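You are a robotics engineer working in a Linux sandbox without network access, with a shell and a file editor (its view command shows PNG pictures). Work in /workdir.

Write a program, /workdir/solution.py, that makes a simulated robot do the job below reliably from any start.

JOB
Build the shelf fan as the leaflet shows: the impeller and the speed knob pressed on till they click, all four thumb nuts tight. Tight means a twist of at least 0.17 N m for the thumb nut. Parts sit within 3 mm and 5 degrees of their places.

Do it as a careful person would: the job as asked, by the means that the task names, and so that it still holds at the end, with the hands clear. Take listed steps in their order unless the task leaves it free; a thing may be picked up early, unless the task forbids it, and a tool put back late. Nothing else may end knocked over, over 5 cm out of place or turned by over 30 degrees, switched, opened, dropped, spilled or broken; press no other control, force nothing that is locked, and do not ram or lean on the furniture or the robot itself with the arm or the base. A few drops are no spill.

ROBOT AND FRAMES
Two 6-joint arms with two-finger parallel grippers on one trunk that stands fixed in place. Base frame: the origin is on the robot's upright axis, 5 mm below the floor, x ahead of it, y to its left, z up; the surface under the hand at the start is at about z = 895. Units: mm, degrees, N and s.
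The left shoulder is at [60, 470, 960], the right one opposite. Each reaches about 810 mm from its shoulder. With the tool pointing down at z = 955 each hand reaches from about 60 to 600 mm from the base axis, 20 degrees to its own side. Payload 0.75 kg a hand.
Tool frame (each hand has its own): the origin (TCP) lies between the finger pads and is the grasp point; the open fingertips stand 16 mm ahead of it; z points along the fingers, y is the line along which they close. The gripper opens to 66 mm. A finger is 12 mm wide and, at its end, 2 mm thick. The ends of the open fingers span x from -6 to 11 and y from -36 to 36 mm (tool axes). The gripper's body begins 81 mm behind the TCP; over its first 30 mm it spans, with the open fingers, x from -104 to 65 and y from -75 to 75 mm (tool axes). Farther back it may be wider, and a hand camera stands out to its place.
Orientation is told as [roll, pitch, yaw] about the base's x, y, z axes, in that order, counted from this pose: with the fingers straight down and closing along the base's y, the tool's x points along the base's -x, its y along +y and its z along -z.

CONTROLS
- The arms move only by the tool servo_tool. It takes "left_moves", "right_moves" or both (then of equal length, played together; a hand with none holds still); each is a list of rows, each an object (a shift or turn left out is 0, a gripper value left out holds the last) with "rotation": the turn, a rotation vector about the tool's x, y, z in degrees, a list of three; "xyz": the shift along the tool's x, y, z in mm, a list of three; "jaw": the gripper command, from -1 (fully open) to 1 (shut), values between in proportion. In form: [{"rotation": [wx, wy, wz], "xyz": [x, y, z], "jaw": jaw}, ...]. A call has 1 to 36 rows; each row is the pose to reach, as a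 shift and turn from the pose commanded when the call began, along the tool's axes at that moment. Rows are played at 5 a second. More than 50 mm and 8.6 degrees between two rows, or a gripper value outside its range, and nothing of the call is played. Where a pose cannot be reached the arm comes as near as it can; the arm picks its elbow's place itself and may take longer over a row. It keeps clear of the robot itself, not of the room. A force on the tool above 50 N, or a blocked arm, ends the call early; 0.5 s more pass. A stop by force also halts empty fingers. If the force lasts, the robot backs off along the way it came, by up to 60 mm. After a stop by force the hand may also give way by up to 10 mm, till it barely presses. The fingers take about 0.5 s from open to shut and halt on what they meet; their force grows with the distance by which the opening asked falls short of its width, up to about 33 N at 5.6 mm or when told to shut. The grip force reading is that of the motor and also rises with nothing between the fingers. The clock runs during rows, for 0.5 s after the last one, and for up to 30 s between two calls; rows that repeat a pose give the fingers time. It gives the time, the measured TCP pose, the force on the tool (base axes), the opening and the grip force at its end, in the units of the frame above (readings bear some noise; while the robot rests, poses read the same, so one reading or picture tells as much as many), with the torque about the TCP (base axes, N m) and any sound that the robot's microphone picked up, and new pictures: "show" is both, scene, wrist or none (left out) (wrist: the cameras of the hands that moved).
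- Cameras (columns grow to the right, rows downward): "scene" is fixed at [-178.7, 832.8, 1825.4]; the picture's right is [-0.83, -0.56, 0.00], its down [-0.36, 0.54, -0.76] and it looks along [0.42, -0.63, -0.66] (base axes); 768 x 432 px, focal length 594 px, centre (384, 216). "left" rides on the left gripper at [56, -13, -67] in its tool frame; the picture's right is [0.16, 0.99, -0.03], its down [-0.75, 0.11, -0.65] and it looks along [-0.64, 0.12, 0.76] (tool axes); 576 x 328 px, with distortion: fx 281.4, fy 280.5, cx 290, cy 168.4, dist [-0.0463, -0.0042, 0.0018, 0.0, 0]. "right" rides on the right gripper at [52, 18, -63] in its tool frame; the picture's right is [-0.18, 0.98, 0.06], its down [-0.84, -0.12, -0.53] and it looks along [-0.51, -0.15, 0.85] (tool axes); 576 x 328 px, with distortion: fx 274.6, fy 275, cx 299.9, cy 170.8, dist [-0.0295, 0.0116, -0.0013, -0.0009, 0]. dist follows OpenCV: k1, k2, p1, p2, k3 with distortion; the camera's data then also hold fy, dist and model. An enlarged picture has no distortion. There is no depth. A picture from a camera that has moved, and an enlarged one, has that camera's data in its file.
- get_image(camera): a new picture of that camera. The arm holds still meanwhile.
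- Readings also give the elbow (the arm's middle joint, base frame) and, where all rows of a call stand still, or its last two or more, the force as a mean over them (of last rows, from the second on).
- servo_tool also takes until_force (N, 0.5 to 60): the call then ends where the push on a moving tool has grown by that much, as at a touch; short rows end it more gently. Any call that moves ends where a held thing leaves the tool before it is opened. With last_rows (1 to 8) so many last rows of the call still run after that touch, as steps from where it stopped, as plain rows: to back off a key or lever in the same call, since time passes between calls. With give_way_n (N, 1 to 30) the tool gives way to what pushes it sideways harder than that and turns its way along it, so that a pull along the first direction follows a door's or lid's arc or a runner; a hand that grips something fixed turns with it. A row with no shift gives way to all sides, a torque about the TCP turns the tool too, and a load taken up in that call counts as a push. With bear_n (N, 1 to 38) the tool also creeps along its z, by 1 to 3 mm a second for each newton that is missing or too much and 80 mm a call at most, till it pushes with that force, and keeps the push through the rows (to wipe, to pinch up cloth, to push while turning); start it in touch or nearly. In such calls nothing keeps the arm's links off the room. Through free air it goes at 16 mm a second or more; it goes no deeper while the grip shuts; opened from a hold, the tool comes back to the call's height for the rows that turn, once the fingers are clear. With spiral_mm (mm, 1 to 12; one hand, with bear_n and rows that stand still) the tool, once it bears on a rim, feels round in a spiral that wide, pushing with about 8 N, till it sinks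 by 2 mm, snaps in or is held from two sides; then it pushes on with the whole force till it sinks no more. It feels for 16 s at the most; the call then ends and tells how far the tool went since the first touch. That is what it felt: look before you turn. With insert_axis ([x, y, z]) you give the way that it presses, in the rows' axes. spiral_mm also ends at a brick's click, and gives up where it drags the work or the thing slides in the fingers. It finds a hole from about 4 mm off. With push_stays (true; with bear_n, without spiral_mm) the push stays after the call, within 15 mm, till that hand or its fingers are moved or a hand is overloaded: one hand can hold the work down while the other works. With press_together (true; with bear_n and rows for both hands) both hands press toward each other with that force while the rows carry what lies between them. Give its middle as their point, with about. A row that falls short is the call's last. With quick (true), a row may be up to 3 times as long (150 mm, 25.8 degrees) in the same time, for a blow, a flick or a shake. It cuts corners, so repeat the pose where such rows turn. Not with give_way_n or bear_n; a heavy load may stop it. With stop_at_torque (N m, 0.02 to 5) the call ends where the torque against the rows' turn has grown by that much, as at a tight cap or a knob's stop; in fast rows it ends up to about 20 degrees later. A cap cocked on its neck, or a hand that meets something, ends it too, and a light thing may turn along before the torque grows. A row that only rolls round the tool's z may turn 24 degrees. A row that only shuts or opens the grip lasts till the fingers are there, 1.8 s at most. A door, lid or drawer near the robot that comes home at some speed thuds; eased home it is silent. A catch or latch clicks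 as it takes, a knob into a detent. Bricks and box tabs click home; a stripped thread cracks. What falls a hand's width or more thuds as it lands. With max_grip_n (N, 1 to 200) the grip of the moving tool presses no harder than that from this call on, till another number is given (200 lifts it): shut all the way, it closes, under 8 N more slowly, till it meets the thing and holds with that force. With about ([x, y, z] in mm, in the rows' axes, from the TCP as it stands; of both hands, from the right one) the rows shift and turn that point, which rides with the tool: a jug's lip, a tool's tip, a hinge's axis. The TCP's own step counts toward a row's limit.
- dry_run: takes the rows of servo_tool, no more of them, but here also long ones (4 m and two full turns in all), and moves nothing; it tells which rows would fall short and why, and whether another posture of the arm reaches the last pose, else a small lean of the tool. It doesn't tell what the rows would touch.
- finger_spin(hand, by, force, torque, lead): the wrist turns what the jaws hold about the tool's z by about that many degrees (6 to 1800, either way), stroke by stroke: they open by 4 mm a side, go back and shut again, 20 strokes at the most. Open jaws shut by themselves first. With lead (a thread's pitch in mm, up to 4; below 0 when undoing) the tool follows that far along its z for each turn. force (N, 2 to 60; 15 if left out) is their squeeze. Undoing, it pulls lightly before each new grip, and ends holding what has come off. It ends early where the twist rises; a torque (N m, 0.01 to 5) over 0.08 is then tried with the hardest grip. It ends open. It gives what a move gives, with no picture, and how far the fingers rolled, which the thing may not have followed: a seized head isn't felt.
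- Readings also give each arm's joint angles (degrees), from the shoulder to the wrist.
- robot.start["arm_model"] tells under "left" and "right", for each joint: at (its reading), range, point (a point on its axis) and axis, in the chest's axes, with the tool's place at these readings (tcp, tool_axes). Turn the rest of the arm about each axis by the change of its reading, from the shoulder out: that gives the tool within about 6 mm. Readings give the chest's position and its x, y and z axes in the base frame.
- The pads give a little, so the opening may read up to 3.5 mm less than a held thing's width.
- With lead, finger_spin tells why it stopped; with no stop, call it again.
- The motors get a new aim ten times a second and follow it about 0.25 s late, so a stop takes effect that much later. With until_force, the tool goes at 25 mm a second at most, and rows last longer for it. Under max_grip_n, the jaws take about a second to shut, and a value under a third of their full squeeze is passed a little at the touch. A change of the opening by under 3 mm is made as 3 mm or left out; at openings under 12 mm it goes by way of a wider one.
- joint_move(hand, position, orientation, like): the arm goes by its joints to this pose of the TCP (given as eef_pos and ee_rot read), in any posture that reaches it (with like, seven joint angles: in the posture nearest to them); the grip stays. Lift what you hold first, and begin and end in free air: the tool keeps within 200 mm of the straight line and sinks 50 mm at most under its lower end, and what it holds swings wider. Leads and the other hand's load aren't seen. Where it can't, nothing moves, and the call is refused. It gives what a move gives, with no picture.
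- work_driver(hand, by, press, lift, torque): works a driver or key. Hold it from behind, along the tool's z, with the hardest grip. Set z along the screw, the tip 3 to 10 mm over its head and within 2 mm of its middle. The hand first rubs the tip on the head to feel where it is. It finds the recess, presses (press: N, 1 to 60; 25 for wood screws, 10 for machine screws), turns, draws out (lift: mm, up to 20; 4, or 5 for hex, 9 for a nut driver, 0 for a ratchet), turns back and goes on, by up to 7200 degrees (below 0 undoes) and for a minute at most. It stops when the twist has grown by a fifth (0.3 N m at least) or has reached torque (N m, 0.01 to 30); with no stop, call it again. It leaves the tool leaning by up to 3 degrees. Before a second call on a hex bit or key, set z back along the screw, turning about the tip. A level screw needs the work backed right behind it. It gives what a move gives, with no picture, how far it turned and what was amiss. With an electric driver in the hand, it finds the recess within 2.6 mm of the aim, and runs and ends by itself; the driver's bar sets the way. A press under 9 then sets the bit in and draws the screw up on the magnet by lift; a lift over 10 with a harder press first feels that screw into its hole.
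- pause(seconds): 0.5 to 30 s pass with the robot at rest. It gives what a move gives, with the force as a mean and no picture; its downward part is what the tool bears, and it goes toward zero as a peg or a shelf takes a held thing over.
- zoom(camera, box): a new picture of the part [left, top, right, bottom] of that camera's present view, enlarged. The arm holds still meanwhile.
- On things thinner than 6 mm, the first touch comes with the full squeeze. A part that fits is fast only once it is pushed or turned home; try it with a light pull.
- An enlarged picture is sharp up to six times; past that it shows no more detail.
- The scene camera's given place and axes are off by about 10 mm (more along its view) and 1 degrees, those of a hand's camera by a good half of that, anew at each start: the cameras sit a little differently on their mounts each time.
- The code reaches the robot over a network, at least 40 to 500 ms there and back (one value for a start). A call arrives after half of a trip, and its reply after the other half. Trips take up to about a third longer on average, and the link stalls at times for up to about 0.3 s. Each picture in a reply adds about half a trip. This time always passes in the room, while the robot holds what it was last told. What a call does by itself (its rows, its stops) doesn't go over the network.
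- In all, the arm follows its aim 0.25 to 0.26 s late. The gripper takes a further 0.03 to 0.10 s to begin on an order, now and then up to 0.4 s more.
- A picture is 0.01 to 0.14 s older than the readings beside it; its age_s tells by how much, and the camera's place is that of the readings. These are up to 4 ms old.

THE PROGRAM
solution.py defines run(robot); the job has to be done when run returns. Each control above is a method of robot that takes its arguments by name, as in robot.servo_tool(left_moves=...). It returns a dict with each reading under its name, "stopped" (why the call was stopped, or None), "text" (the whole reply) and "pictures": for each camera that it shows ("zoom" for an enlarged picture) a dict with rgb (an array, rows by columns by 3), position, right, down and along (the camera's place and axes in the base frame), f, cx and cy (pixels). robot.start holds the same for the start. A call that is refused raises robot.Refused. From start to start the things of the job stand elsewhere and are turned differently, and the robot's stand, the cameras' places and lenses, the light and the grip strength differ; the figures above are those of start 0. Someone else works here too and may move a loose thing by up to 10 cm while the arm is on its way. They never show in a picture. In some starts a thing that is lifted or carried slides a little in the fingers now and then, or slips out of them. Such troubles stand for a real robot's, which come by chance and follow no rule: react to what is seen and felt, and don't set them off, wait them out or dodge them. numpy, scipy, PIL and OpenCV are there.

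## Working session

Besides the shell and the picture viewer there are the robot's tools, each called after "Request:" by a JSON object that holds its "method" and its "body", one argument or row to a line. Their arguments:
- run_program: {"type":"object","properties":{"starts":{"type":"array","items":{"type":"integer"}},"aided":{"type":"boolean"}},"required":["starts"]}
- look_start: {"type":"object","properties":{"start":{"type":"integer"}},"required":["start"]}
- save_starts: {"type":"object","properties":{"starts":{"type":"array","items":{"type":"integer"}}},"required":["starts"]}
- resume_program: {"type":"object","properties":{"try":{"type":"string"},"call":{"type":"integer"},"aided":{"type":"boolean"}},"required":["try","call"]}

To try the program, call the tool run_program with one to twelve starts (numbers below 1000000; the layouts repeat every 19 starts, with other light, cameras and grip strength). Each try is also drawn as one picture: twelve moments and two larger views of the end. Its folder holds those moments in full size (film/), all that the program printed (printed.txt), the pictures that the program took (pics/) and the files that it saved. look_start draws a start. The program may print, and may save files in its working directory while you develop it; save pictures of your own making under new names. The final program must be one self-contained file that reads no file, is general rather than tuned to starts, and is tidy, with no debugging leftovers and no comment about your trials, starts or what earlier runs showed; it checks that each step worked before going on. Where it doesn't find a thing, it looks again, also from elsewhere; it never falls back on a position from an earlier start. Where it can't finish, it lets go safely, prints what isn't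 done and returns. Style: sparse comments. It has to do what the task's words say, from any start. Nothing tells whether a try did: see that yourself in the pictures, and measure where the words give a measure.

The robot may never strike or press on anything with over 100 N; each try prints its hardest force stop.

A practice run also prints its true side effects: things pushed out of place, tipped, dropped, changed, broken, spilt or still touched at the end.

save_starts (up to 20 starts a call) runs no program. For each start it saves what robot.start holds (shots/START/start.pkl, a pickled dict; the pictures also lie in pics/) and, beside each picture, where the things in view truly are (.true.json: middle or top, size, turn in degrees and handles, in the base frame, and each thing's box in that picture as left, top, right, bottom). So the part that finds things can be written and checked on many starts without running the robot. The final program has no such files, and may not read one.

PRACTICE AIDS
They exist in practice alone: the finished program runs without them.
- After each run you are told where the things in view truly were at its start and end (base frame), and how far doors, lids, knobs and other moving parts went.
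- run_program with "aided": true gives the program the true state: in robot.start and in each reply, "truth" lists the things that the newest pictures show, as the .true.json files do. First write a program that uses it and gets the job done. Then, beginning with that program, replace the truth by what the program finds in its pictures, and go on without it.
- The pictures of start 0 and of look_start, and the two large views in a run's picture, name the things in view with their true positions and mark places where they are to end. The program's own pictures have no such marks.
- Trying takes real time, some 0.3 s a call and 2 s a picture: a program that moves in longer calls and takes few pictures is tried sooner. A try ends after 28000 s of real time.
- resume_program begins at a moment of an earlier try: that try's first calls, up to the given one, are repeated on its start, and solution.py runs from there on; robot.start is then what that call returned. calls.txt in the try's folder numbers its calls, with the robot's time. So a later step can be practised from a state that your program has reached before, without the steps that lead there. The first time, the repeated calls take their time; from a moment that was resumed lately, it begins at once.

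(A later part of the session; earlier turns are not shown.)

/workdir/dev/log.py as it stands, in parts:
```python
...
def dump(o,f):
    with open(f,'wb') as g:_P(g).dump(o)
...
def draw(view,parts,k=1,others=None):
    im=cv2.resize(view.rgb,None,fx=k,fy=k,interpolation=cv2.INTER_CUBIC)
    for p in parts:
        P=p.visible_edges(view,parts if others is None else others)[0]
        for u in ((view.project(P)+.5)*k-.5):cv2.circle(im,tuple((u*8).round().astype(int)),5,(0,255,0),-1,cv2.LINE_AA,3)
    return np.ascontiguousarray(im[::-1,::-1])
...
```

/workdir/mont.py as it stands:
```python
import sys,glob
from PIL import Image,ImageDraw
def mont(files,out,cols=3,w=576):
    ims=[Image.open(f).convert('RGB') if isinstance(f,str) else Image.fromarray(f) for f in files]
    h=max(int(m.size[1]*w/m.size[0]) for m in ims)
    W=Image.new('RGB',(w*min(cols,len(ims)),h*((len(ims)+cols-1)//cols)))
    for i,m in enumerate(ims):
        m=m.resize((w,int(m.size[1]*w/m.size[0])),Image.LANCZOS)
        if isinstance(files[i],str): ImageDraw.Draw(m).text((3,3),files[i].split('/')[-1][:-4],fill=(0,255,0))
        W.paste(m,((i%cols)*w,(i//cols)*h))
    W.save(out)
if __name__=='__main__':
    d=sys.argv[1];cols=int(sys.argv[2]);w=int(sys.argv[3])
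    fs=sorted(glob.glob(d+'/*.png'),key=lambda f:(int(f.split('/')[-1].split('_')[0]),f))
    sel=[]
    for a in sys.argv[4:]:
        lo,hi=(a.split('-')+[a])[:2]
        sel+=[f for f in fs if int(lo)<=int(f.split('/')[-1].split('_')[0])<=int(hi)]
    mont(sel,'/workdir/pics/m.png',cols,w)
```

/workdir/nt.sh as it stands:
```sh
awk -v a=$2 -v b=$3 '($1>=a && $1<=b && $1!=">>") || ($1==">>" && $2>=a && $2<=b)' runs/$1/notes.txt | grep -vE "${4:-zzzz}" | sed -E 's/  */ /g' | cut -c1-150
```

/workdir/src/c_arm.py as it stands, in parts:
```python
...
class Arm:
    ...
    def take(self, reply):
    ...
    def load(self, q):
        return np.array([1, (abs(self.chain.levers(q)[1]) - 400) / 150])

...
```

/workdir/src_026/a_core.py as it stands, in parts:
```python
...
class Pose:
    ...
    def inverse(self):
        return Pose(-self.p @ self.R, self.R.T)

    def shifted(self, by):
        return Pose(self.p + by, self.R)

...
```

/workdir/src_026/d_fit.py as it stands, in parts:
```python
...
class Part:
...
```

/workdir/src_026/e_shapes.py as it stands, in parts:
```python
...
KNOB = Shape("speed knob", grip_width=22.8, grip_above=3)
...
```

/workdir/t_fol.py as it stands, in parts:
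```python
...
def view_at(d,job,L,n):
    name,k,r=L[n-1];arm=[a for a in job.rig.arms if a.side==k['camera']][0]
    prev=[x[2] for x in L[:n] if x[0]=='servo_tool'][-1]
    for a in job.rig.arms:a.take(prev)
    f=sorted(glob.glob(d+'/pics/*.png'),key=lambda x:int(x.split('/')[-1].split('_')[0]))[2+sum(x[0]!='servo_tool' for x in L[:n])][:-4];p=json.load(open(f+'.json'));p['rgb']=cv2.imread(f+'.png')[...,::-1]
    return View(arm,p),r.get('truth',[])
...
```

```bash
cd /workdir && python -c "
from mont import mont
d='runs/030_start126/'
mont([d+'d1254_inspect0.jpg',d+'d1254_inspect1.jpg',d+'d1225_inspect0.jpg',d+'d1225_inspect1.jpg'],'m.png',2,576)"; cat t_search.py; cat env.py
```

```text
exec(open('env.py').read())
import re
def truth(job,views,shape):
    T={tuple(t['centre']):t for v in views for t in v.truth}
    P=[t for t in T.values() if t['name']=='wall plate']
    off=job.kit.plate.pose.p-(P[0]['centre'][:2]+P[0]['foot_top_z'][:1]) if P else 0
    return [(np.array(c)+off,t['tilt']) for c,t in T.items() if t['name'].endswith(shape.name) and all(norm(p.middle-c)>14 for p in job.kit.all(shape))]
def files(pat):return sorted(glob.glob(f'runs/{pat}/search_*.pkl'),key=lambda f:(f.split('/')[1],int(re.findall(r'\d+',f)[-1])))
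if __name__=='__main__':
  ims=[]
  for f in sys.argv[1:]:
    job,views,shape,point=load(f'runs/{f}.pkl');T=truth(job,views,shape)
    for v in views:
        im=v.rgb.copy()
        for c,_ in T:cv2.circle(im,tuple(v.project(c).astype(int)),28,(0,255,0),1)
        n='/tmp/s%d.jpg'%len(ims);cv2.imwrite(n,im[::-1,::-1,::-1]);ims.append(n)
  mont(ims,'pics/m.png',4,400)
import glob,pickle,time,sys,json
for _f in sorted(glob.glob('/workdir/src/*.py'))+['/workdir/dev/log.py']:exec(compile(open(_f).read(),_f,'exec'))
from mont import mont
View.other_tool=Pose()
```

View /workdir/m.png

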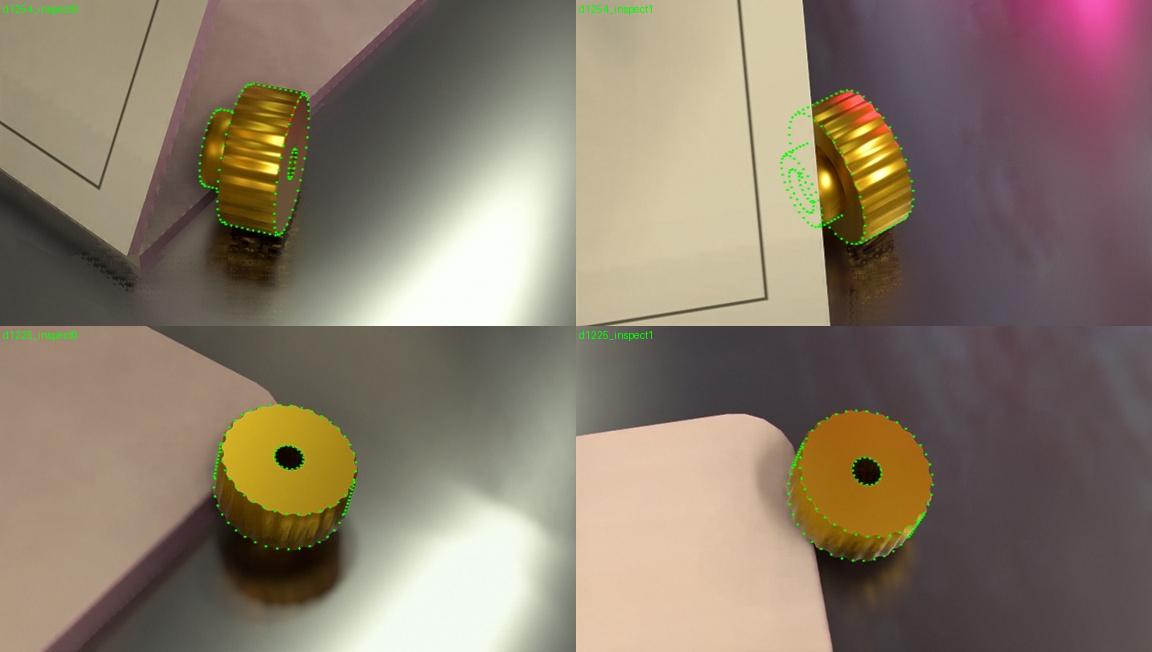

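```bash
cd /workdir && cat st.py | head -30; python st.py 030 | cut -c1-220
```

```text
import sys,re,glob,pickle
import numpy as np
np.set_printoptions(precision=1,suppress=True)
num=lambda s:[float(x) for x in re.findall(r'-?\d+\.?\d*',s)]
for d in sorted(x for a in sys.argv[1:] for x in glob.glob(f'runs/{a}*')):
    s,L=pickle.load(open(d+'/log.pkl','rb'));S=[]
    for l in open(d+'/notes.txt'):
        w=l.split()
        if len(w)<3:continue
        if w[2]=='screw':S.append(dict(n=int(w[0]),h=w[3][0]+w[4],sp=[],F=[],at=[],e=int(w[0])))
        elif w[2]=='spring':S[-1]['sp'].append(num(l.split('spring')[1])[:6]);S[-1]['e']=int(w[0])
        elif w[2]=='stroke':S[-1]['F'].append(num(l.split('turned')[1])[1:4])
        elif w[2]=='at' and 'rise' in l:S[-1]['at'].append(num(l.split('at')[1])[:3])
    for x in S:
        if len(x['sp'])<2:continue
        T=np.array([t['centre']+[t['yaw'],t['tilt']] for c in L[x['n']:x['e']] if c[0]=='zoom' for t in c[2].get('truth',[]) if t['name']=='fan frame'])
        sp=np.array(x['sp']);at=np.array(x['at'])
        print(d[-3:],x['n'],x['h'],'calls/stroke %.1f'%((x['e']-x['n'])/len(sp)),'at z %.1f..%.1f'%(at[:,2].min(),at[:,2].max()),'held xy %.1f z %.1f..%.1f'%(np.hypot(*sp[:,:2].T).max(),sp[:,2].min(),sp[:,2].max()),'spring z %.1f..%.1f'%(sp[:,5].min(),sp[:,5].max()),'Fz %.1f'%np.mean(x['F'],0)[2],'frame',np.ptp(T,axis=0) if len(T) else '')
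100 397 l49 calls/stroke 12.0 at z -2.2..2.1 held xy 7.3 z -0.7..5.2 spring z -2.2..4.8 Fz 2.7 frame [3. 2. 0. 1. 0.]
100 740 l46 calls/stroke 14.8 at z -2.1..5.0 held xy 5.7 z -0.1..1.9 spring z -1.6..3.1 Fz -1.1 frame [4. 3. 0. 4. 0.]
100 849 r49 calls/stroke 11.5 at z -1.8..3.7 held xy 6.4 z -0.8..1.4 spring z -4.2..7.4 Fz 4.0 frame [ 2. 13.  0.  3.  0.]
100 1294 l37 calls/stroke 11.8 at z -1.9..3.1 held xy 5.8 z -1.1..0.4 spring z -0.8..7.3 Fz 1.2 frame [7. 9. 0. 3. 0.]
100 1581 r34 calls/stroke 12.7 at z -1.4..5.6 held xy 2.7 z -1.0..0.2 spring z -3.2..3.0 Fz 3.2 frame [0. 7. 0. 0. 0.]
113 786 l49 calls/stroke 11.5 at z -2.1..6.6 held xy 4.7 z -0.5..3.2 spring z -3.5..2.2 Fz 2.6 frame [2. 2. 0. 1. 0.]
113 1156 r49 calls/stroke 11.6 at z -1.9..3.7 held xy 4.8 z -0.8..1.4 spring z -4.3..5.6 Fz 2.4 frame [3. 3. 0. 0. 0.]
113 1522 l30 calls/stroke 11.0 at z -2.4..1.9 held xy 3.9 z -0.5..0.5 spring z -1.2..2.2 Fz 2.3 frame [0. 2. 0. 0. 0.]
113 1759 r30 calls/stroke 11.7 at z -1.5..3.0 held xy 4.5 z -1.4..0.1 spring z -3.0..0.8 Fz 1.6 frame [1. 2. 0. 0. 0.]
114 383 l34 calls/stroke 10.7 at z -1.7..1.9 held xy 5.2 z -0.8..0.1 spring z -3.7..1.5 Fz 2.6 frame [2. 1. 0. 1. 0.]
114 628 l46 calls/stroke 11.5 at z -1.9..10.7 held xy 9.4 z -1.1..0.1 spring z -3.7..1.2 Fz 2.8 frame [1. 0. 0. 1. 0.]
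114 970 l0 calls/stroke 12.1 at z -1.0..2.0 held xy 2.0 z -0.9..-0.1 spring z -1.4..1.2 Fz 4.7 frame [2. 1. 0. 0. 0.]
114 1145 l26 calls/stroke 11.7 at z -6.0..1.9 held xy 6.4 z -1.6..0.0 spring z -4.7..2.8 Fz 2.0 frame [1. 1. 0. 0. 0.]
115 360 l34 calls/stroke 11.5 at z -1.6..1.8 held xy 8.9 z -0.6..0.3 spring z -1.4..6.9 Fz 0.9 frame [2. 2. 0. 1. 0.]
115 734 l0 calls/stroke 13.4 at z -3.0..1.6 held xy 3.0 z -1.3..5.0 spring z -0.1..4.3 Fz 1.0 frame [1. 0. 0. 0. 0.]
115 928 l6 calls/stroke 14.3 at z -1.9..2.2 held xy 3.2 z -0.8..-0.1 spring z -1.1..5.0 Fz -0.1 frame [0. 1. 0. 0. 0.]
115 1206 l0 calls/stroke 12.6 at z -1.8..1.8 held xy 3.1 z -1.0..-0.3 spring z -0.3..1.6 Fz 6.9 frame [1. 0. 0. 0. 0.]
116 471 r43 calls/stroke 13.7 at z -7.4..2.5 held xy 4.5 z -5.1..0.2 spring z -1.3..7.5 Fz 1.4 frame [3. 3. 0. 1. 0.]
116 1032 r17 calls/stroke 12.9 at z -2.5..2.4 held xy 6.0 z -1.1..-0.0 spring z -1.5..3.4 Fz 0.5 frame [1. 1. 0. 0. 0.]
116 1401 r17 calls/stroke 12.6 at z -1.9..6.4 held xy 2.7 z -3.2..-0.2 spring z -5.0..6.7 Fz 2.3 frame [2. 1. 0. 1. 0.]
116 1826 r0 calls/stroke 12.7 at z -1.9..1.9 held xy 2.4 z -1.0..-0.3 spring z -0.1..2.7 Fz 7.7 frame [0. 1. 0. 0. 0.]
117 344 r46 calls/stroke 11.9 at z -2.0..7.1 held xy 5.9 z -0.8..0.2 spring z -4.8..9.8 Fz 3.5 frame [4. 2. 0. 0. 0.]
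117 730 l43 calls/stroke 11.3 at z -2.9..1.9 held xy 15.0 z -13.8..0.0 spring z -4.8..8.2 Fz 3.0 frame [2. 3. 0. 1. 0.]
117 1304 r22 calls/stroke 12.3 at z -5.7..1.8 held xy 8.2 z -1.6..0.2 spring z -3.4..5.3 Fz 1.3 frame [1. 1. 0. 1. 0.]
117 1586 l17 calls/stroke 12.0 at z -8.2..4.5 held xy 6.4 z -0.9..0.1 spring z -6.3..2.6 Fz 3.5 frame [1. 2. 0. 0. 0.]
123 414 r43 calls/stroke 11.4 at z -2.0..1.9 held xy 4.5 z -0.9..0.2 spring z -3.6..1.3 Fz 3.7 frame [5. 2. 0. 1. 0.]
123 708 r49 calls/stroke 12.1 at z -1.9..1.7 held xy 3.8 z -0.6..-0.0 spring z -7.6..2.0 Fz 3.2 frame [1. 1. 0. 0. 0.]
123 1127 r6 calls/stroke 12.9 at z -1.5..1.8 held xy 2.8 z -0.7..0.4 spring z -4.0..4.9 Fz 1.8 frame [1. 0. 0. 1. 0.]
123 1378 r34 calls/stroke 11.5 at z -1.6..1.8 held xy 3.9 z -0.8..0.1 spring z -4.6..0.6 Fz 1.6 frame [0. 0. 0. 0. 0.]
124 460 r46 calls/stroke 11.2 at z -1.7..7.8 held xy 6.4 z -1.3..0.3 spring z -3.3..3.2 Fz 3.5 frame [6. 2. 0. 1. 0.]
124 784 r22 calls/stroke 12.1 at z -1.6..2.0 held xy 3.9 z -0.7..0.1 spring z -4.7..-0.1 Fz 1.6 frame [1. 1. 0. 1. 0.]
124 1085 r12 calls/stroke 13.3 at z -4.1..2.0 held xy 2.6 z -0.7..0.3 spring z -10.4..2.2 Fz 4.9 frame [2. 1. 3. 0. 2.]
124 1397 r0 calls/stroke 12.1 at z -1.3..2.0 held xy 3.4 z -2.2..-0.1 spring z -1.8..1.3 Fz 7.0 frame [3. 1. 1. 1. 1.]
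125 382 r49 calls/stroke 11.9 at z -1.8..9.2 held xy 12.6 z -7.4..3.8 spring z -6.1..5.2 Fz 3.8 frame [2. 2. 0. 2. 0.]
125 972 l46 calls/stroke 11.7 at z -2.3..1.7 held xy 3.5 z -2.7..0.3 spring z -3.7..1.4 Fz 4.6 frame [2. 1. 0. 1. 0.]
125 1392 r17 calls/stroke 12.4 at z -4.5..8.2 held xy 4.9 z -0.8..-0.0 spring z -3.9..1.8 Fz 3.0 frame [1. 1. 0. 0. 0.]
125 1684 l30 calls/stroke 10.7 at z -2.1..4.7 held xy 5.0 z -1.0..-0.0 spring z -4.4..3.0 Fz 3.7 frame [1. 1. 0. 0. 0.]
126 395 l37 calls/stroke 12.0 at z -4.6..2.4 held xy 6.3 z -4.8..0.2 spring z -3.9..5.6 Fz 2.2 frame [5. 4. 0. 1. 0.]
126 707 l0 calls/stroke 13.2 at z -1.9..1.9 held xy 2.6 z -1.1..0.1 spring z -1.2..1.6 Fz 6.5 frame [2. 0. 0. 0. 0.]
126 917 l6 calls/stroke 14.5 at z -11.3..1.8 held xy 4.1 z -1.3..-0.1 spring z -1.5..9.3 Fz 1.8 frame [3. 3. 0. 0. 0.]
126 1089 l6 calls/stroke 15.9 at z -1.7..4.3 held xy 3.1 z -0.9..-0.0 spring z -1.2..0.5 Fz 0.1 frame [1. 1. 0. 0. 0.]
```

```bash
cd /workdir && for s in 100 124; do echo "## $s"; grep -E "group|=== seat|screw " runs/030_start$s/notes.txt | sed -E 's/  */ /g' | cut -c1-110 | tail -32; done
```

```text
## 100
 191 359 === seat 2 call 191
 225 422 group wall plate q 0.65 ev 93.04 [553.99 -30.03 899.55] tilt 0.12 wob 0.99
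 226 422 === seat 3 call 226
 255 479 group wall plate q 0.66 ev 103.86 [553.75 -30.02 899.36] tilt 0.12 wob 0.35
 256 479 === seat 4 call 256
 287 532 group wall plate q 0.53 ev 86.75 [554.13 -29.7 899.24] tilt 0.12 wob 2.46
 288 532 === seat 5 call 288
 322 593 group wall plate q 0.6 ev 80.03 [553.82 -30.35 899.26] tilt 0.12 wob 1.58
 333 611 group wall plate q 0.62 ev 85.37 [553.82 -30.42 899.44] tilt 0.12 wob 0.47
 334 611 === seat 6 call 334
 369 680 group wall plate q 0.49 ev 113.25 [553.28 -29.47 899.24] tilt 0.12 wob 2.59
 370 680 === seat 7 call 370
 396 731 group wall plate q 0.57 ev 138.01 [553.18 -30.12 899.46] tilt 0.12 wob 2.01
 397 731 screw left 49 70.0
 739 1215 group wall plate q 0.59 ev 133.61 [556.89 -26.28 902.29] tilt 2.43 wob 0.0
 740 1215 screw left 46 80.0
 802 1306 group wall plate q 0.53 ev 119.35 [563.89 -22.01 902.19] tilt 2.43 wob 1.87
 803 1306 === seat 8 call 803
 848 1413 group wall plate q 0.46 ev 124.37 [563.34 -22.15 902.44] tilt 2.43 wob 1.26
 849 1413 screw right 49 70.0
1197 1915 group wall plate q 0.47 ev 123.44 [564.02 -35.34 902.38] tilt 2.43 wob 3.11
1198 1915 === seat 9 call 1198
1293 2119 group wall plate q 0.54 ev 155.6 [564.85 -36.02 902.29] tilt 2.43 wob 2.2
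1294 2119 screw left 37 130.0
1509 2453 group wall plate q 0.53 ev 153.08 [559.55 -27.87 902.22] tilt 2.43 wob 0.47
1510 2453 === seat 10 call 1510
1580 2581 group wall plate q 0.51 ev 136.56 [558.92 -26.85 902.38] tilt 2.43 wob 1.07
1581 2581 screw right 34 120.0
1825 2946 group wall plate q 0.51 ev 137.17 [558.94 -34.34 902.43] tilt 2.43 wob 2.04
1826 2946 === seat 11 call 1826
2100 3466 group wall plate q 0.51 ev 133.23 [558.28 -34.25 902.4 ] tilt 2.43 wob 1.46
2121 3499 group wall plate q 0.53 ev 136.77 [558.52 -34.13 902.32] tilt 2.43 wob 1.93
## 124
 117 270 === seat 1 call 117
 196 459 group wall plate q 0.68 ev 92.37 [ 544.65 -180.67 896.79] tilt 0.3 wob 0.86
 197 459 === seat 2 call 197
 258 592 group wall plate q 0.69 ev 86.6 [ 544.54 -180.68 896.72] tilt 0.3 wob 0.92
 259 592 === seat 3 call 259
 313 713 group wall plate q 0.68 ev 84.44 [ 544.63 -180.78 896.44] tilt 0.3 wob 0.27
 314 713 === seat 4 call 314
 349 795 group wall plate q 0.62 ev 101.14 [ 544.44 -180.98 895.9 ] tilt 0.3 wob 0.97
 350 795 === seat 5 call 350
 383 873 group wall plate q 0.63 ev 79.47 [ 544.71 -180.5 896.37] tilt 0.3 wob 2.24
 399 904 group wall plate q 0.59 ev 77.68 [ 544.28 -181.25 896.1 ] tilt 0.3 wob 1.47
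 400 904 === seat 6 call 400
 427 959 group wall plate q 0.59 ev 139.78 [ 544.49 -180.72 896.53] tilt 0.3 wob 1.3
 428 959 === seat 7 call 428
 459 1027 group wall plate q 0.58 ev 135.18 [ 545.4 -180.19 896.72] tilt 0.3 wob 0.62
 460 1027 screw right 46 100.0
 753 1552 group wall plate q 0.51 ev 115.21 [ 538.84 -182.12 896.75] tilt 0.3 wob 2.12
 754 1552 === seat 8 call 754
 783 1614 group wall plate q 0.57 ev 149.51 [ 539.21 -182.62 896.63] tilt 0.3 wob 1.57
 784 1614 screw right 22 120.0
1054 2109 group wall plate q 0.56 ev 144.63 [ 538.28 -183.55 896.7 ] tilt 0.3 wob 1.16
1055 2109 === seat 9 call 1055
1084 2171 group wall plate q 0.55 ev 135.73 [ 538.62 -183.84 896.74] tilt 0.3 wob 0.47
1085 2171 screw right 12 130.0
1367 2702 group wall plate q 0.55 ev 136.68 [ 537.41 -183.4 899.01] tilt 2.29 wob 0.0
1368 2702 === seat 10 call 1368
1396 2761 group wall plate q 0.55 ev 139.73 [ 537.96 -183.37 898.71] tilt 2.29 wob 1.16
1397 2761 screw right 0 220.0
1569 3092 group wall plate q 0.56 ev 139.82 [ 536.09 -181.94 898.62] tilt 1.34 wob 0.0
1570 3092 === seat 11 call 1570
1602 3156 group wall plate q 0.56 ev 144.65 [ 536.31 -181.97 898.63] tilt 1.34 wob 1.91
1613 3179 group wall plate q 0.57 ev 146.74 [ 535.93 -181.66 899.23] tilt 1.34 wob 1.34
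```

```bash
cd /workdir && cat tr.py; python - <<'E'
import pickle
for d,a,b in (('030_start100',690,745),('030_start124',1085,1370)):
    s,L=pickle.load(open(f'runs/{d}/log.pkl','rb'))
    last=None
    for i in range(a,b):
        for t in L[i][2].get('truth',[]):
            if t['name']=='fan frame' and L[i][0]=='zoom':
                v=(t['centre'],t['yaw'],t['tilt'])
                if last is None or v[2]!=last[2] or v[0][2]!=last[0][2]:print(d,i+1,v)
                last=v
E
bash nt.sh 030_start100 690 742 "settle|arrive"
```

```text
import pickle,sys,numpy as np
s,L=pickle.load(open(f'runs/{sys.argv[1]}/log.pkl','rb'));side=sys.argv[2]
for i in range(int(sys.argv[3]),int(sys.argv[4])+1):
    n,k,d=L[i-1]
    if n=='servo_tool':
        r=k.get(side+'_moves',[]);print(i,len(r),np.round(d[side+'_eef_pos']).astype(int),np.round(d[side+'_ee_rot']).astype(int),'F',np.round(d[side+'_ft_force']).astype(int),'w%.0f'%d[side+'_grip_width'],np.round(d[side+'_joint angles']).astype(int)[[1,3]])
    else:print(i,n,[(t['name'][-5:],t['centre'],t['yaw'],t['tilt']) for t in d['truth'] if t['name'] in('fan frame',)])
030_start100 693 ([557.0, 5.0, 931.0], 85.0, 0)
030_start100 734 ([559.0, 9.0, 934.0], 88.0, 2)
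030_start124 1087 ([541.0, -150.0, 933.0], 87.0, 0)
030_start124 1239 ([541.0, -150.0, 936.0], 87.0, 2)
030_start124 1289 ([539.0, -150.0, 936.0], 87.0, 1)
030_start124 1299 ([540.0, -150.0, 936.0], 87.0, 2)
 691 1149 spring [-0.22 -0.67 -0.28] [-1.36 0.88 -0.11]
 693 1152 refit thumb nut q 0.72 ev 17.94 [609.81 49.46 954.59] tilt 0.41 wob 0.05
 693 1152 by [ 0.51 -0.11 -0.04 -0. 0. 0. ]
 698 1159 at [-0.99 -0.19 -1.77] rise 1.31 creep -1.45 [-1.18 0.85 -3.7 ] -151.0
 701 1164 stroke 0 True turned 69.55 [-4.9 1.5 1.5] [ 0.09 -0.16 0.07] 23.1
 703 1166 spring [-0.76 0.04 -0.05] [-1.83 1.3 -2.18]
 705 1169 refit thumb nut q 0.72 ev 18.01 [609.3 49.68 954.66] tilt 0.41 wob 0.06
 705 1169 by [-0.51 0.22 0.07 -0.02 0. 0. ]
 715 1182 at [ 0.15 -0.06 -2.17] rise 1.37 creep -1.99 [-1.68 1.07 -3.63] 140.0
 718 1186 stroke 0 False turned 55.52 [ 2.6 -0.5 4.1] [ 0.13 0.3 -0.33] 22.7
 720 1188 spring [-0.51 -1.42 -0.34] [-2.91 1.5 4.52]
 722 1192 refit thumb nut q 0.72 ev 18.15 [609.27 49.62 954.35] tilt 0.42 wob 0.07
 722 1192 by [-0.03 -0.06 -0.31 -0. 0.01 0. ]
 725 1196 at [ 0.44 -1.06 -0.88] rise 1.06 creep -1.97 [-1.71 1.01 -3.95] 85.0
 728 1201 stroke 4 False turned 7.76 [ 1.6 -1.8 -2.7] [ 0.07 -0.01 -0.2 ] 22.9
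 730 1204 last [ 0.04 -0.02 0.24]
 732 1206 spring [-3.34 6.51 5.25] [-1.15 0.97 4.79]
 734 1208 refit thumb nut q 0.27 ev 6.26 [610.73 54.65 954.66] tilt 0.42 wob 0.52
 734 1208 by [ 1.46 5.03 0.31 0. -0. -0. ]
 734 1208 TROUBLE the thumb nut is not where it was
 739 1215 group wall plate q 0.59 ev 133.61 [556.89 -26.28 902.29] tilt 2.43 wob 0.0
 739 1215 plate by [ 5.3 2.91 2.8 -0.26 -2.3 3.31] 0.35
 740 1215 refit thumb nut q 0.72 ev 10.62 [608.11 55.75 959.12] tilt 2.02 wob 0.02
 740 1215 by [ 0.11 -0.13 0.15 0.2 0.41 0. ]
 740 1215 seated? True [ 0.06 -0.07 1.21] 2.02
 740 1215 screw left 46 80.0
 742 1222 refit thumb nut q 0.74 ev 17.2 [608.13 55.73 959.16] tilt 2.0 wob 0.07
 742 1222 by [ 0.02 -0.02 0.04 0. 0.02 0. ]
```

```bash
cd /workdir; bash nt.sh 030_start100 1845 2123 "settle|arrive|lower|  by|bear" | cut -c1-135
```

```text
1848 3000 inspect speed knob q 0.62 ev 27.87 [ 474.65 -349.62 899.33] tilt 0.06 wob 1.06
1848 3000 PLAN speed knob right lean 22.0 cost 15.76 Seat [ 558.99 -104.87 928.47] 1.92
1850 3004 refit speed knob q 0.63 ev 14.56 [ 474.65 -349.62 899.41] tilt 0.06 wob 0.14
1853 3009 at pick [ 0.61 -0.69 0.77 0.97 0.16 -0.14] [-0.1 -0.8 1.6]
1857 3019 hold speed knob q 0.32 ev 7.11 [ 563.64 -105.42 956.92] tilt 4.94 wob 0.74
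1857 3019 moved in hand [ 4.91 0.29 -1.6 0.33 -2.4 0.01] 20.9 0.32 0.38
1867 3037 WIGGLE 7.4 7.56
1870 3045 WIGGLE 7.38 7.33
1870 3045 BLOCKED 7.33
1872 3046 hold speed knob q 0.37 ev 7.79 [ 558.61 -105.29 947.58] tilt 3.25 wob 0.13
1872 3046 moved in hand [ 0.89 0.26 -0.27 0.31 -1.24 0. ] 20.9 0.37 0.37
1882 3064 WIGGLE 6.93 7.1
1885 3072 WIGGLE 7.02 7.08
1885 3072 BLOCKED 7.08
1887 3073 hold speed knob q 0.36 ev 7.61 [ 558.23 -104.25 947.26] tilt 2.07 wob 0.08
1887 3073 moved in hand [ 0.36 0.1 -0.52 -0.03 0.17 -0. ] 20.9 0.36 0.36
1902 3097 WIGGLE 6.39 6.48
1903 3103 WIGGLE 6.48 6.52
1903 3103 BLOCKED 6.52
1905 3104 hold speed knob q 0.38 ev 8.01 [ 557.35 -107.42 943.73] tilt 2.24 wob 0.02
1905 3104 moved in hand [ 0.13 -0.1 -0.03 0.02 -0.14 0. ] 20.9 0.38 0.38
1917 3125 WIGGLE 6.25 6.67
1919 3132 WIGGLE 6.51 6.18
1919 3132 BLOCKED 6.18
1921 3133 hold speed knob q 0.38 ev 7.66 [ 559.4 -104.33 944.65] tilt 2.92 wob 0.03
1921 3133 moved in hand [ 0.17 -0.02 -0.08 0.56 -0.53 0.01] 20.9 0.38 0.38
1933 3153 WIGGLE 6.41 6.52
1934 3158 WIGGLE 6.52 6.44
1934 3158 BLOCKED 6.44
1935 3160 TROUBLE the speed knob does not go onto its seat
1951 3190 inspect speed knob q 0.57 ev 25.71 [ 457.64 -375.12 899.28] tilt 0.02 wob 1.07
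1955 3199 inspect speed knob q 0.58 ev 26.26 [ 457.48 -374.91 899.35] tilt 0.03 wob 1.06
1955 3199 PLAN speed knob right lean 22.0 cost 15.58 Seat [ 558.99 -104.87 928.47] 1.92
1957 3203 refit speed knob q 0.65 ev 14.89 [ 457.37 -375.19 899.53] tilt 0.04 wob 0.3
1961 3209 at pick [ 0.94 -0.51 0.97 0.87 0.34 0.11] [1. 0.7 1.3]
1965 3219 hold speed knob q 0.38 ev 7.82 [ 566.25 -103.25 953.81] tilt 5.92 wob 0.01
1965 3219 moved in hand [ 7.67 1.38 -3.21 0.77 -3.33 0.01] 20.7 0.3 0.38
1981 3245 WIGGLE 5.68 5.97
1984 3254 WIGGLE 5.82 5.6
1984 3254 BLOCKED 5.6
1986 3255 hold speed knob q 0.37 ev 7.65 [ 555.07 -103.95 949.5 ] tilt 2.52 wob 0.06
1986 3255 moved in hand [-0.43 -0.33 0.01 0.21 -0.52 0. ] 20.7 0.37 0.37
1996 3272 WIGGLE 5.82 5.84
1999 3280 WIGGLE 6.1 5.58
1999 3280 BLOCKED 5.58
2001 3281 hold speed knob q 0.35 ev 7.13 [ 555.88 -105.01 950.25] tilt 2.25 wob 0.11
2001 3281 moved in hand [-0.21 -0. 0.71 -0.46 -0.17 -0. ] 20.7 0.35 0.36
2014 3303 WIGGLE 6.31 6.43
2015 3309 WIGGLE 6.43 6.31
2015 3309 BLOCKED 6.31
2017 3310 hold speed knob q 0.36 ev 7.44 [ 557.68 -108.24 940.46] tilt 1.16 wob 0.11
2017 3310 moved in hand [ 0.23 -0.11 -0.71 0.33 0.13 0. ] 20.7 0.36 0.36
2026 3327 WIGGLE 5.56 5.57
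2029 3335 WIGGLE 5.59 5.8
2029 3335 BLOCKED 5.8
2031 3336 hold speed knob q 0.38 ev 7.64 [ 559.84 -102.35 947.78] tilt 3.18 wob 0.09
2031 3336 moved in hand [ 0.6 0.58 -0.01 0.96 -0.59 0.01] 20.5 0.38 0.38
2044 3358 WIGGLE 5.71 5.97
2047 3366 WIGGLE 5.54 5.83
2047 3366 BLOCKED 5.83
2048 3368 TROUBLE the speed knob does not go onto its seat
2063 3396 inspect speed knob q 0.59 ev 26.82 [ 454.41 -373.67 899.21] tilt 0.09 wob 0.98
2067 3405 inspect speed knob q 0.6 ev 27.1 [ 454.54 -373.87 899.22] tilt 0.09 wob 0.81
2067 3405 PLAN speed knob right lean 22.0 cost 15.64 Seat [ 558.99 -104.87 928.47] 1.92
2069 3409 refit speed knob q 0.6 ev 13.74 [ 454.16 -373.77 899.52] tilt 0.08 wob 0.51
2074 3417 at pick [-0.42 -0.46 -1.4 0.81 0.83 0.24] [-1.4 -0.5 0.5]
2078 3427 hold speed knob q 0.27 ev 5.81 [ 561.43 -105.64 952.78] tilt 4.22 wob 0.57
2078 3427 moved in hand [ 3.81 -0.5 -2.65 -1.14 -1.88 -0.01] 20.5 0.27 0.32
2093 3452 WIGGLE 6.82 7.35
2096 3460 WIGGLE 7.22 -3.38
2100 3466 group wall plate q 0.51 ev 133.23 [558.28 -34.25 902.4 ] tilt 2.43 wob 1.46
2100 3466 plate by [-0.43 0.27 -0.05 -0. 0. -0.37] 0.51
2101 3466 refit speed knob q 0.67 ev 13.94 [ 557.82 -104.96 929.95] tilt 2.15 wob 0.06
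2101 3466 seated? True [ 0.21 -0.21 1.52] 2.15
2101 3466 press right 26 120.0
 >> 2117 heard: snap
2121 3499 group wall plate q 0.53 ev 136.77 [558.52 -34.13 902.32] tilt 2.43 wob 1.93
2121 3499 plate by [ 0.29 0.27 -0.09 -0. -0. -0.01] 0.53
2122 3499 refit speed knob q 0.67 ev 15.5 [ 557.98 -104.73 928.65] tilt 2.04 wob 0.06
2122 3499 seated? True [ 0.07 -0.26 0.3 ] 2.04
2123 3506 END
```

```bash
cd /workdir && bash nt.sh 030_start116 430 472 "settle|arrive|  by|bear" | cut -c1-135;  bash nt.sh 030_start116 965 1000 "settle|arrive|  by|bear" | cut -c1-135
```

```text
 431 858 inspect thumb nut q 0.62 ev 25.47 [ 526.68 -442.39 901.44] tilt 0.46 wob 0.45
 431 858 PLAN thumb nut right lean 34.0 cost 31.8 Seat [530.13 -21.43 955.94] 4.85
 433 863 refit thumb nut q 0.59 ev 12.73 [ 526.25 -442.38 901.61] tilt 0.47 wob 0.28
 436 869 at pick [ 0.33 -0.1 0.38 0.6 -0.3 -0.36] [0.5 0.7 1.6]
 440 880 hold thumb nut q 0.54 ev 12.32 [529.77 -21.09 976.68] tilt 1.03 wob 0.38
 440 880 moved in hand [ 0.64 0.28 -2.54 0.25 0.69 -0. ] 22.6 0.54 0.55
 443 884 lower 6.49 [-0.23 -0.49 13.23] [-1.2 -1.5 0.8] 1.89
 444 886 lower 5.38 [-0.79 0.19 9.93] [0.7 0.8 1.5] 0.0
 445 888 lower 2.09 [-0.62 0.54 6.85] [0.5 0.1 7.1] 0.5
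 446 889 lower 0.0 [-0.76 0.55 6.85] [-0.6 0. 6.9] 2.5
 447 894 WIGGLE 2.0 2.23
 447 894 lower 0.0 [-0.52 0.41 7.08] [9.9 8.7 0. ] 6.23
 448 896 lower 0.0 [-0.41 0.31 7.09] [ 5.9 6.5 -4.3] 8.47
 449 897 lower 0.0 [-0.55 0.43 7. ] [9. 8.6 1.1] 10.62
 450 898 lower 0.0 [-0.55 0.43 7. ] [8.6 7.9 1.8] 12.77
 451 904 WIGGLE 2.15 2.32
 451 904 lower 0.0 [-0.01 -0.05 7.17] [ 5. 5.6 -6.3] 6.32
 452 905 lower 0.0 [ 0.03 -0.1 6.98] [8.5 7. 2.8] 8.45
 453 907 lower 0.0 [ 0.05 -0.26 7.18] [7.6 8. 2. ] 10.78
 454 908 lower 0.0 [-0.07 -0.09 7.1 ] [7.2 5.9 4. ] 13.03
 454 908 BLOCKED 2.25
 456 909 hold thumb nut q 0.52 ev 12.04 [530.74 -21.47 976.19] tilt 0.23 wob 0.07
 456 909 moved in hand [ 0.36 0.09 -0.44 -0.37 -0.28 -0. ] 22.6 0.52 0.53
 461 917 lower 5.47 [-1.06 1.37 13.33] [ 0. 0.6 -0.1] 3.02
 462 918 lower 5.48 [-0.41 -0.42 10.99] [0.8 1.3 1.4] 0.0
 463 920 lower 3.14 [0.69 0.25 9. ] [0.1 0.3 0.8] 0.0
 464 921 lower 1.15 [-0.54 0.92 6.29] [-3. -3.7 1.1] 0.0
 465 923 lower 0.0 [-0.7 1.14 6.3 ] [3.2 1.5 7.2] 3.0
 470 930 group wall plate q 0.56 ev 137.86 [470.2 -99.69 902.21] tilt 0.4 wob 0.42
 470 930 plate by [ 0.25 0.36 0.12 -0. -0. -0.08] 0.56
 471 930 refit thumb nut q 0.73 ev 16.53 [529.57 -21.33 963.82] tilt 0.88 wob 0.19
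 471 930 seated? True [ 0.4 -0.88 7.68] 0.88
 471 930 screw right 43 100.0
 968 1748 at [3.43 2.19 2.88] rise 7.57 creep 0.47 [ 0.69 -0.13 0.6 ] -59.0
 971 1755 stroke 0 True turned 139.39 [-5.3 -5.1 0.9] [0.03 0.01 0.08] 22.6
 973 1757 spring [ 0.25 -8.7 1.8 ] [1.47 2.28 7.21]
 975 1761 refit thumb nut q 0.25 ev 5.13 [ 516.93 -123.43 964.13] tilt 0.97 wob 0.13
 975 1761 TROUBLE the thumb nut is not where it was
 977 1766 group wall plate q 0.56 ev 148.34 [ 470.81 -100.08 902.11] tilt 0.4 wob 1.14
 977 1766 plate by [ 1.41 1.03 -0.26 -0. -0. -0.02] 0.56
 978 1766 refit thumb nut q 0.03 ev 0.52 [ 519.31 -123.02 959.81] tilt 0.43 wob 0.11
 978 1766 seated? False [ 0.04 -0.08 4.8 ] 0.4
 980 1771 group wall plate q 0.53 ev 129.37 [ 470.76 -100.01 902.64] tilt 0.4 wob 1.7
 980 1771 plate by [-0.07 0.09 0.48 -0. -0. -0.04] 0.53
 981 1771 refit thumb nut q 0.08 ev 1.82 [ 519.61 -123.65 960.94] tilt 1.38 wob 0.15
 981 1771 seated? False [-0.15 0.03 4.78] 0.4
 983 1777 group wall plate q 0.53 ev 134.88 [ 470.76 -100.31 902.26] tilt 0.4 wob 0.42
 983 1777 plate by [ 0.12 -0.09 -0.44 -0. 0. -0.02] 0.53
 984 1777 refit thumb nut q 0.21 ev 4.29 [ 518.2 -122.43 959.41] tilt 0.19 wob 0.25
 984 1777 seated? False [0.06 0.02 4.79] 0.4
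 988 1786 inspect thumb nut q 0.1 ev 13.4 [ 506.01 -111.97 968.13] tilt 103.32 wob 0.47
 994 1802 true [(539.0, -177.0, 913.0, 0)]
 994 1802 search [ 517.77 -124.03 901.39] [array([ 537.53, -182.09, 901.41])]
 998 1813 inspect thumb nut q 0.65 ev 26.13 [ 537.18 -182.17 901.75] tilt 0.52 wob 0.71
```

```bash
cd /workdir && python -c "
from mont import mont
d='runs/030_start100/'
mont([d+'d1850_refit0.jpg',d+'d1857_hold0.jpg',d+'d1887_hold0.jpg',d+'d1965_hold0.jpg',d+'d2001_hold0.jpg',d+'d2078_hold0.jpg'],'m.png',2,576)"; grep -A1 "hold speed knob" runs/030_*/notes.txt runs/02[5-9]_*/notes.txt | grep "moved in" | sed -E 's/  */ /g; s/notes.txt.//; s/runs.//' | cut -c1-130
```

```text
030_start100/1857 3019 moved in hand [ 4.91 0.29 -1.6 0.33 -2.4 0.01] 20.9 0.32 0.38
030_start100/1872 3046 moved in hand [ 0.89 0.26 -0.27 0.31 -1.24 0. ] 20.9 0.37 0.37
030_start100/1887 3073 moved in hand [ 0.36 0.1 -0.52 -0.03 0.17 -0. ] 20.9 0.36 0.36
030_start100/1905 3104 moved in hand [ 0.13 -0.1 -0.03 0.02 -0.14 0. ] 20.9 0.38 0.38
030_start100/1921 3133 moved in hand [ 0.17 -0.02 -0.08 0.56 -0.53 0.01] 20.9 0.38 0.38
030_start100/1965 3219 moved in hand [ 7.67 1.38 -3.21 0.77 -3.33 0.01] 20.7 0.3 0.38
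030_start100/1986 3255 moved in hand [-0.43 -0.33 0.01 0.21 -0.52 0. ] 20.7 0.37 0.37
030_start100/2001 3281 moved in hand [-0.21 -0. 0.71 -0.46 -0.17 -0. ] 20.7 0.35 0.36
030_start100/2017 3310 moved in hand [ 0.23 -0.11 -0.71 0.33 0.13 0. ] 20.7 0.36 0.36
030_start100/2031 3336 moved in hand [ 0.6 0.58 -0.01 0.96 -0.59 0.01] 20.5 0.38 0.38
030_start100/2078 3427 moved in hand [ 3.81 -0.5 -2.65 -1.14 -1.88 -0.01] 20.5 0.27 0.32
030_start114/1387 2824 moved in hand [ 2.63 1.11 -0.49 -0.35 -2.59 -0. ] 19.8 0.39 0.42
030_start115/1380 2252 moved in hand [ 0.36 -0.15 0.56 0.07 -0.39 0. ] 21.1 0.51 0.51
030_start116/2035 3612 moved in hand [ 0.67 0.01 0.28 -0.58 -0.35 0. ] 21.1 0.63 0.63
030_start117/1845 3078 moved in hand [ 0.46 0.13 0.3 -0.34 -0.95 0. ] 20.5 0.53 0.53
030_start123/1636 2840 moved in hand [ 0.42 -0.38 -0.1 -0.37 -0.79 -0. ] 20.3 0.54 0.54
030_start124/1587 3132 moved in hand [ 0.29 -0.41 0.16 -1.21 -0.24 0. ] 21.2 0.58 0.57
030_start125/1937 3270 moved in hand [-0.01 -0.02 0.22 -0.09 -0.27 0. ] 21.1 0.6 0.6
025_start90/1744 3110 moved in hand [ 0.22 0.5 -0.02 3.68 0.76 0.66] 20.0 0.52 0.54
025_start90/1767 3160 moved in hand [-0.08 0.59 1.18 0.04 0.03 1.04] 20.4 0.67 0.52
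025_start90/1816 3273 moved in hand [ 0.19 0.6 0.54 0.07 -0.26 0.35] 20.4 0.61 0.64
025_start90/1862 3373 moved in hand [-0.44 0.15 0.2 -0.24 0.16 -0. ] 20.3 0.48 0.47
026_start103/1027 1789 moved in hand [ 0.68 -0.14 0.06 -0.82 -0.55 0. ] 19.6 0.53 0.53
026_start105/1061 2187 moved in hand [ 0.45 -0.13 -0.32 -1.22 -0.46 0. ] 21.4 0.62 0.62
026_start107/ 906 1570 moved in hand [ 1.27 0.42 0.3 -0.38 -2.06 0.01] 19.8 0.49 0.49
026_start95/ 968 1840 moved in hand [ 0.13 -0.4 -0.96 -1.34 0.07 -0. ] 19.9 0.5 0.5
026_start97/1122 1984 moved in hand [ 0.66 -0.69 -0.1 -1.64 -1.04 0. ] 21.2 0.53 0.53
027_start109/1815 3120 moved in hand [-0.01 0.12 0.33 -0.01 -0.07 -0. ] 20.1 0.47 0.47
028_start100/1720 2975 moved in hand [ 5.67 0.39 -2.64 0.41 -2.57 -0. ] 20.9 0.34 0.38
028_start100/1753 3038 moved in hand [ 5.71 0.11 -1.75 -0.25 -2.86 0.01] 20.9 0.32 0.36
028_start100/1783 3096 moved in hand [ 5.89 0.41 -2.38 0.37 -2.64 0.01] 20.9 0.35 0.38
028_start110/1504 2850 moved in hand [ 0.15 -0.56 -0.39 -0.39 -0.87 -0. ] 20.8 0.5 0.5
```

View /workdir/m.png

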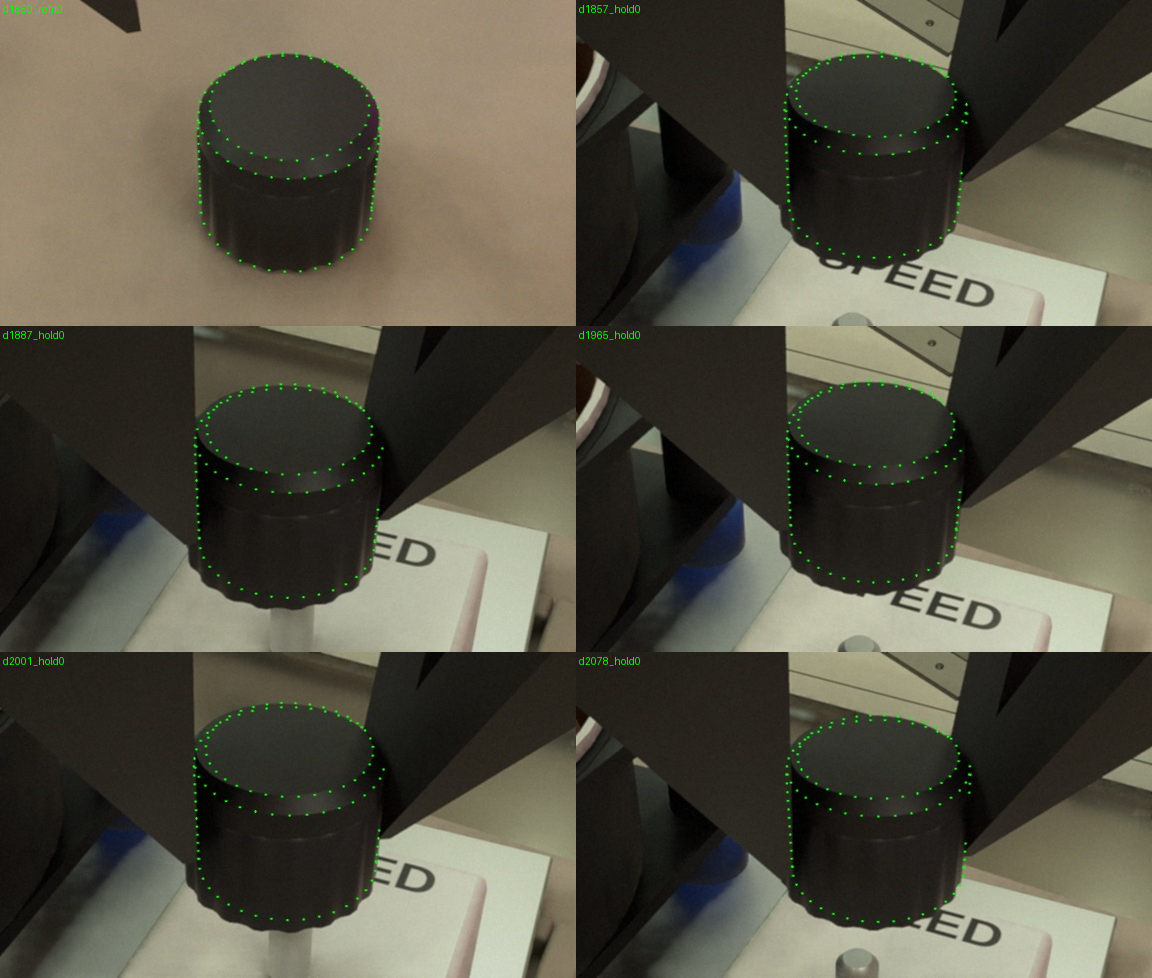

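```bash
cd /workdir && cat t_fol.py; ls runs/030_start100/pics | tail -5; ls runs/030_start100/job_*; ls runs/026_start103/job_* runs/028_start100/job_* runs/025_start90/job_* | tr '\n' ' '
```

```text
exec(open('env.py').read())
def view_at(d,job,L,n):
    name,k,r=L[n-1];arm=[a for a in job.rig.arms if a.side==k['camera']][0]
    prev=[x[2] for x in L[:n] if x[0]=='servo_tool'][-1]
    for a in job.rig.arms:a.take(prev)
    f=sorted(glob.glob(d+'/pics/*.png'),key=lambda x:int(x.split('/')[-1].split('_')[0]))[2+sum(x[0]!='servo_tool' for x in L[:n])][:-4];p=json.load(open(f+'.json'));p['rgb']=cv2.imread(f+'.png')[...,::-1]
    return View(arm,p),r.get('truth',[])
if __name__=='__main__':
  note=lambda *a:0;Q=[]
  def show(t,f):Q.append(f.quality)
  for d,c,ns in (('027_start100',377,(403,580,582,585,668,764,851,1029)),('027_start110',896,(938,1188,1302,1308)),('027_start113',384,(617,619,622,782,784,786,788)),('026_start100',388,(478,619,621,623)),('026_start110',372,(454,457,479,481,483))):
    d='runs/'+d;job=load(f'{d}/job_{c}.pkl');s,L=pickle.load(open(d+'/log.pkl','rb'))
    for n in ns:
        v,T=view_at(d,job,L,n);t=time.time();ok=job.kit.follow(job.built,v);fr=job.kit.all(FRAME)[0];T=[t for t in T if t['name']=='fan frame']
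        print(d[-12:],n,ok,'q %.2f'%Q[-1],*([fr.middle-T[0]['centre'],'yaw %.1f tilt %.1f/%d'%(wrap(fr.pose.yaw-T[0]['yaw'],90),fr.pose.tilt,T[0]['tilt'])] if T else []),'%.0fs'%(time.time()-t))
972_zoom.png
982_zoom.json
982_zoom.png
992_zoom.json
992_zoom.png
runs/030_start100/job_1198.pkl
runs/030_start100/job_1510.pkl
runs/030_start100/job_1826.pkl
runs/030_start100/job_191.pkl
runs/030_start100/job_226.pkl
runs/030_start100/job_256.pkl
runs/030_start100/job_288.pkl
runs/030_start100/job_334.pkl
runs/030_start100/job_370.pkl
runs/030_start100/job_55.pkl
runs/030_start100/job_803.pkl
runs/030_start100/job_94.pkl
runs/025_start90/job_1197.pkl runs/025_start90/job_123.pkl runs/025_start90/job_1449.pkl runs/025_start90/job_1675.pkl runs/025_start90/job_187.pkl runs/025_start90/job_250.pkl runs/025_start90/job_383.pkl runs/025_start90/job_411.pkl runs/025_start90/job_452.pkl runs/025_start90/job_504.pkl runs/025_start90/job_55.pkl runs/025_start90/job_952.pkl runs/026_start103/job_1005.pkl runs/026_start103/job_108.pkl runs/026_start103/job_147.pkl runs/026_start103/job_207.pkl runs/026_start103/job_243.pkl runs/026_start103/job_275.pkl runs/026_start103/job_320.pkl runs/026_start103/job_350.pkl runs/026_start103/job_519.pkl runs/026_start103/job_55.pkl runs/026_start103/job_715.pkl runs/026_start103/job_845.pkl runs/028_start100/job_1039.pkl runs/028_start100/job_1314.pkl runs/028_start100/job_1688.pkl runs/028_start100/job_176.pkl runs/028_start100/job_212.pkl runs/028_start100/job_243.pkl runs/028_start100/job_281.pkl runs/028_start100/job_322.pkl runs/028_start100/job_354.pkl runs/028_start100/job_55.pkl runs/028_start100/job_688.pkl runs/028_start100/job_92.pkl 
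```

```bash
cd /workdir && cat > t_knob.py <<'E'
from t_fol import *
import t_fol,re
num=lambda s:[float(x) for x in re.findall(r'-?\d+\.?\d*',s)]
def cases(name,shape,pats):
  out=[]
  for d in sorted(x for p in pats for x in glob.glob('runs/'+p)):
    lines=open(d+'/notes.txt').read().split('\n');L=None;pick=None
    for l in lines:
        w=l.split()
        if len(w)<4 or w[0]=='>>':continue
        if 'refit '+name in l:p=num(l.split('[')[1])[:3];tl=num(l.split('tilt')[1])[0]
        if w[2]=='at' and w[3]=='pick':pick=int(w[0])
        if 'hold '+name in l and pick and tl<2:
            try:
                if L is None:
                    s,L=pickle.load(open(d+'/log.pkl','rb'));job=load(sorted(glob.glob(d+'/job_*.pkl'))[0])
                n=int(w[0]);arm=[a for a in job.rig.arms if a.side==L[n-1][1]['camera']][0]
                arm.take(L[pick-1][2]);hold=arm.pose.inverse()*Pose(p,job.kit.board.pose.R);hold=hold.shifted(-Y*hold(Z*shape.height/2)[1])
                v,T=view_at(d,job,L,n);out.append((d[5:]+':%d'%n,v,arm.pose*hold,job.kit.scale,arm.pose))
            except Exception as e:print(d,repr(e))
            pick=None
  return out
if __name__=='__main__':
    C=cases('speed knob',KNOB,['02[3-9]_*','030_*']);dump(C,'/tmp/knob.pkl');ims=[]
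    for name,v,pose,scale,_ in C:
        v.rgb=(255*(v.rgb/255.)**.55).astype(np.uint8)
        f='/tmp/%s.jpg'%name.replace(':','_');cv2.imwrite(f,draw(v,[Part(KNOB,pose,scale)])[:,130:450,::-1]);ims.append(f)
    print(len(C));mont(ims[-20:],'m.png',5,300)
E
python t_knob.py
```

```text
21
```

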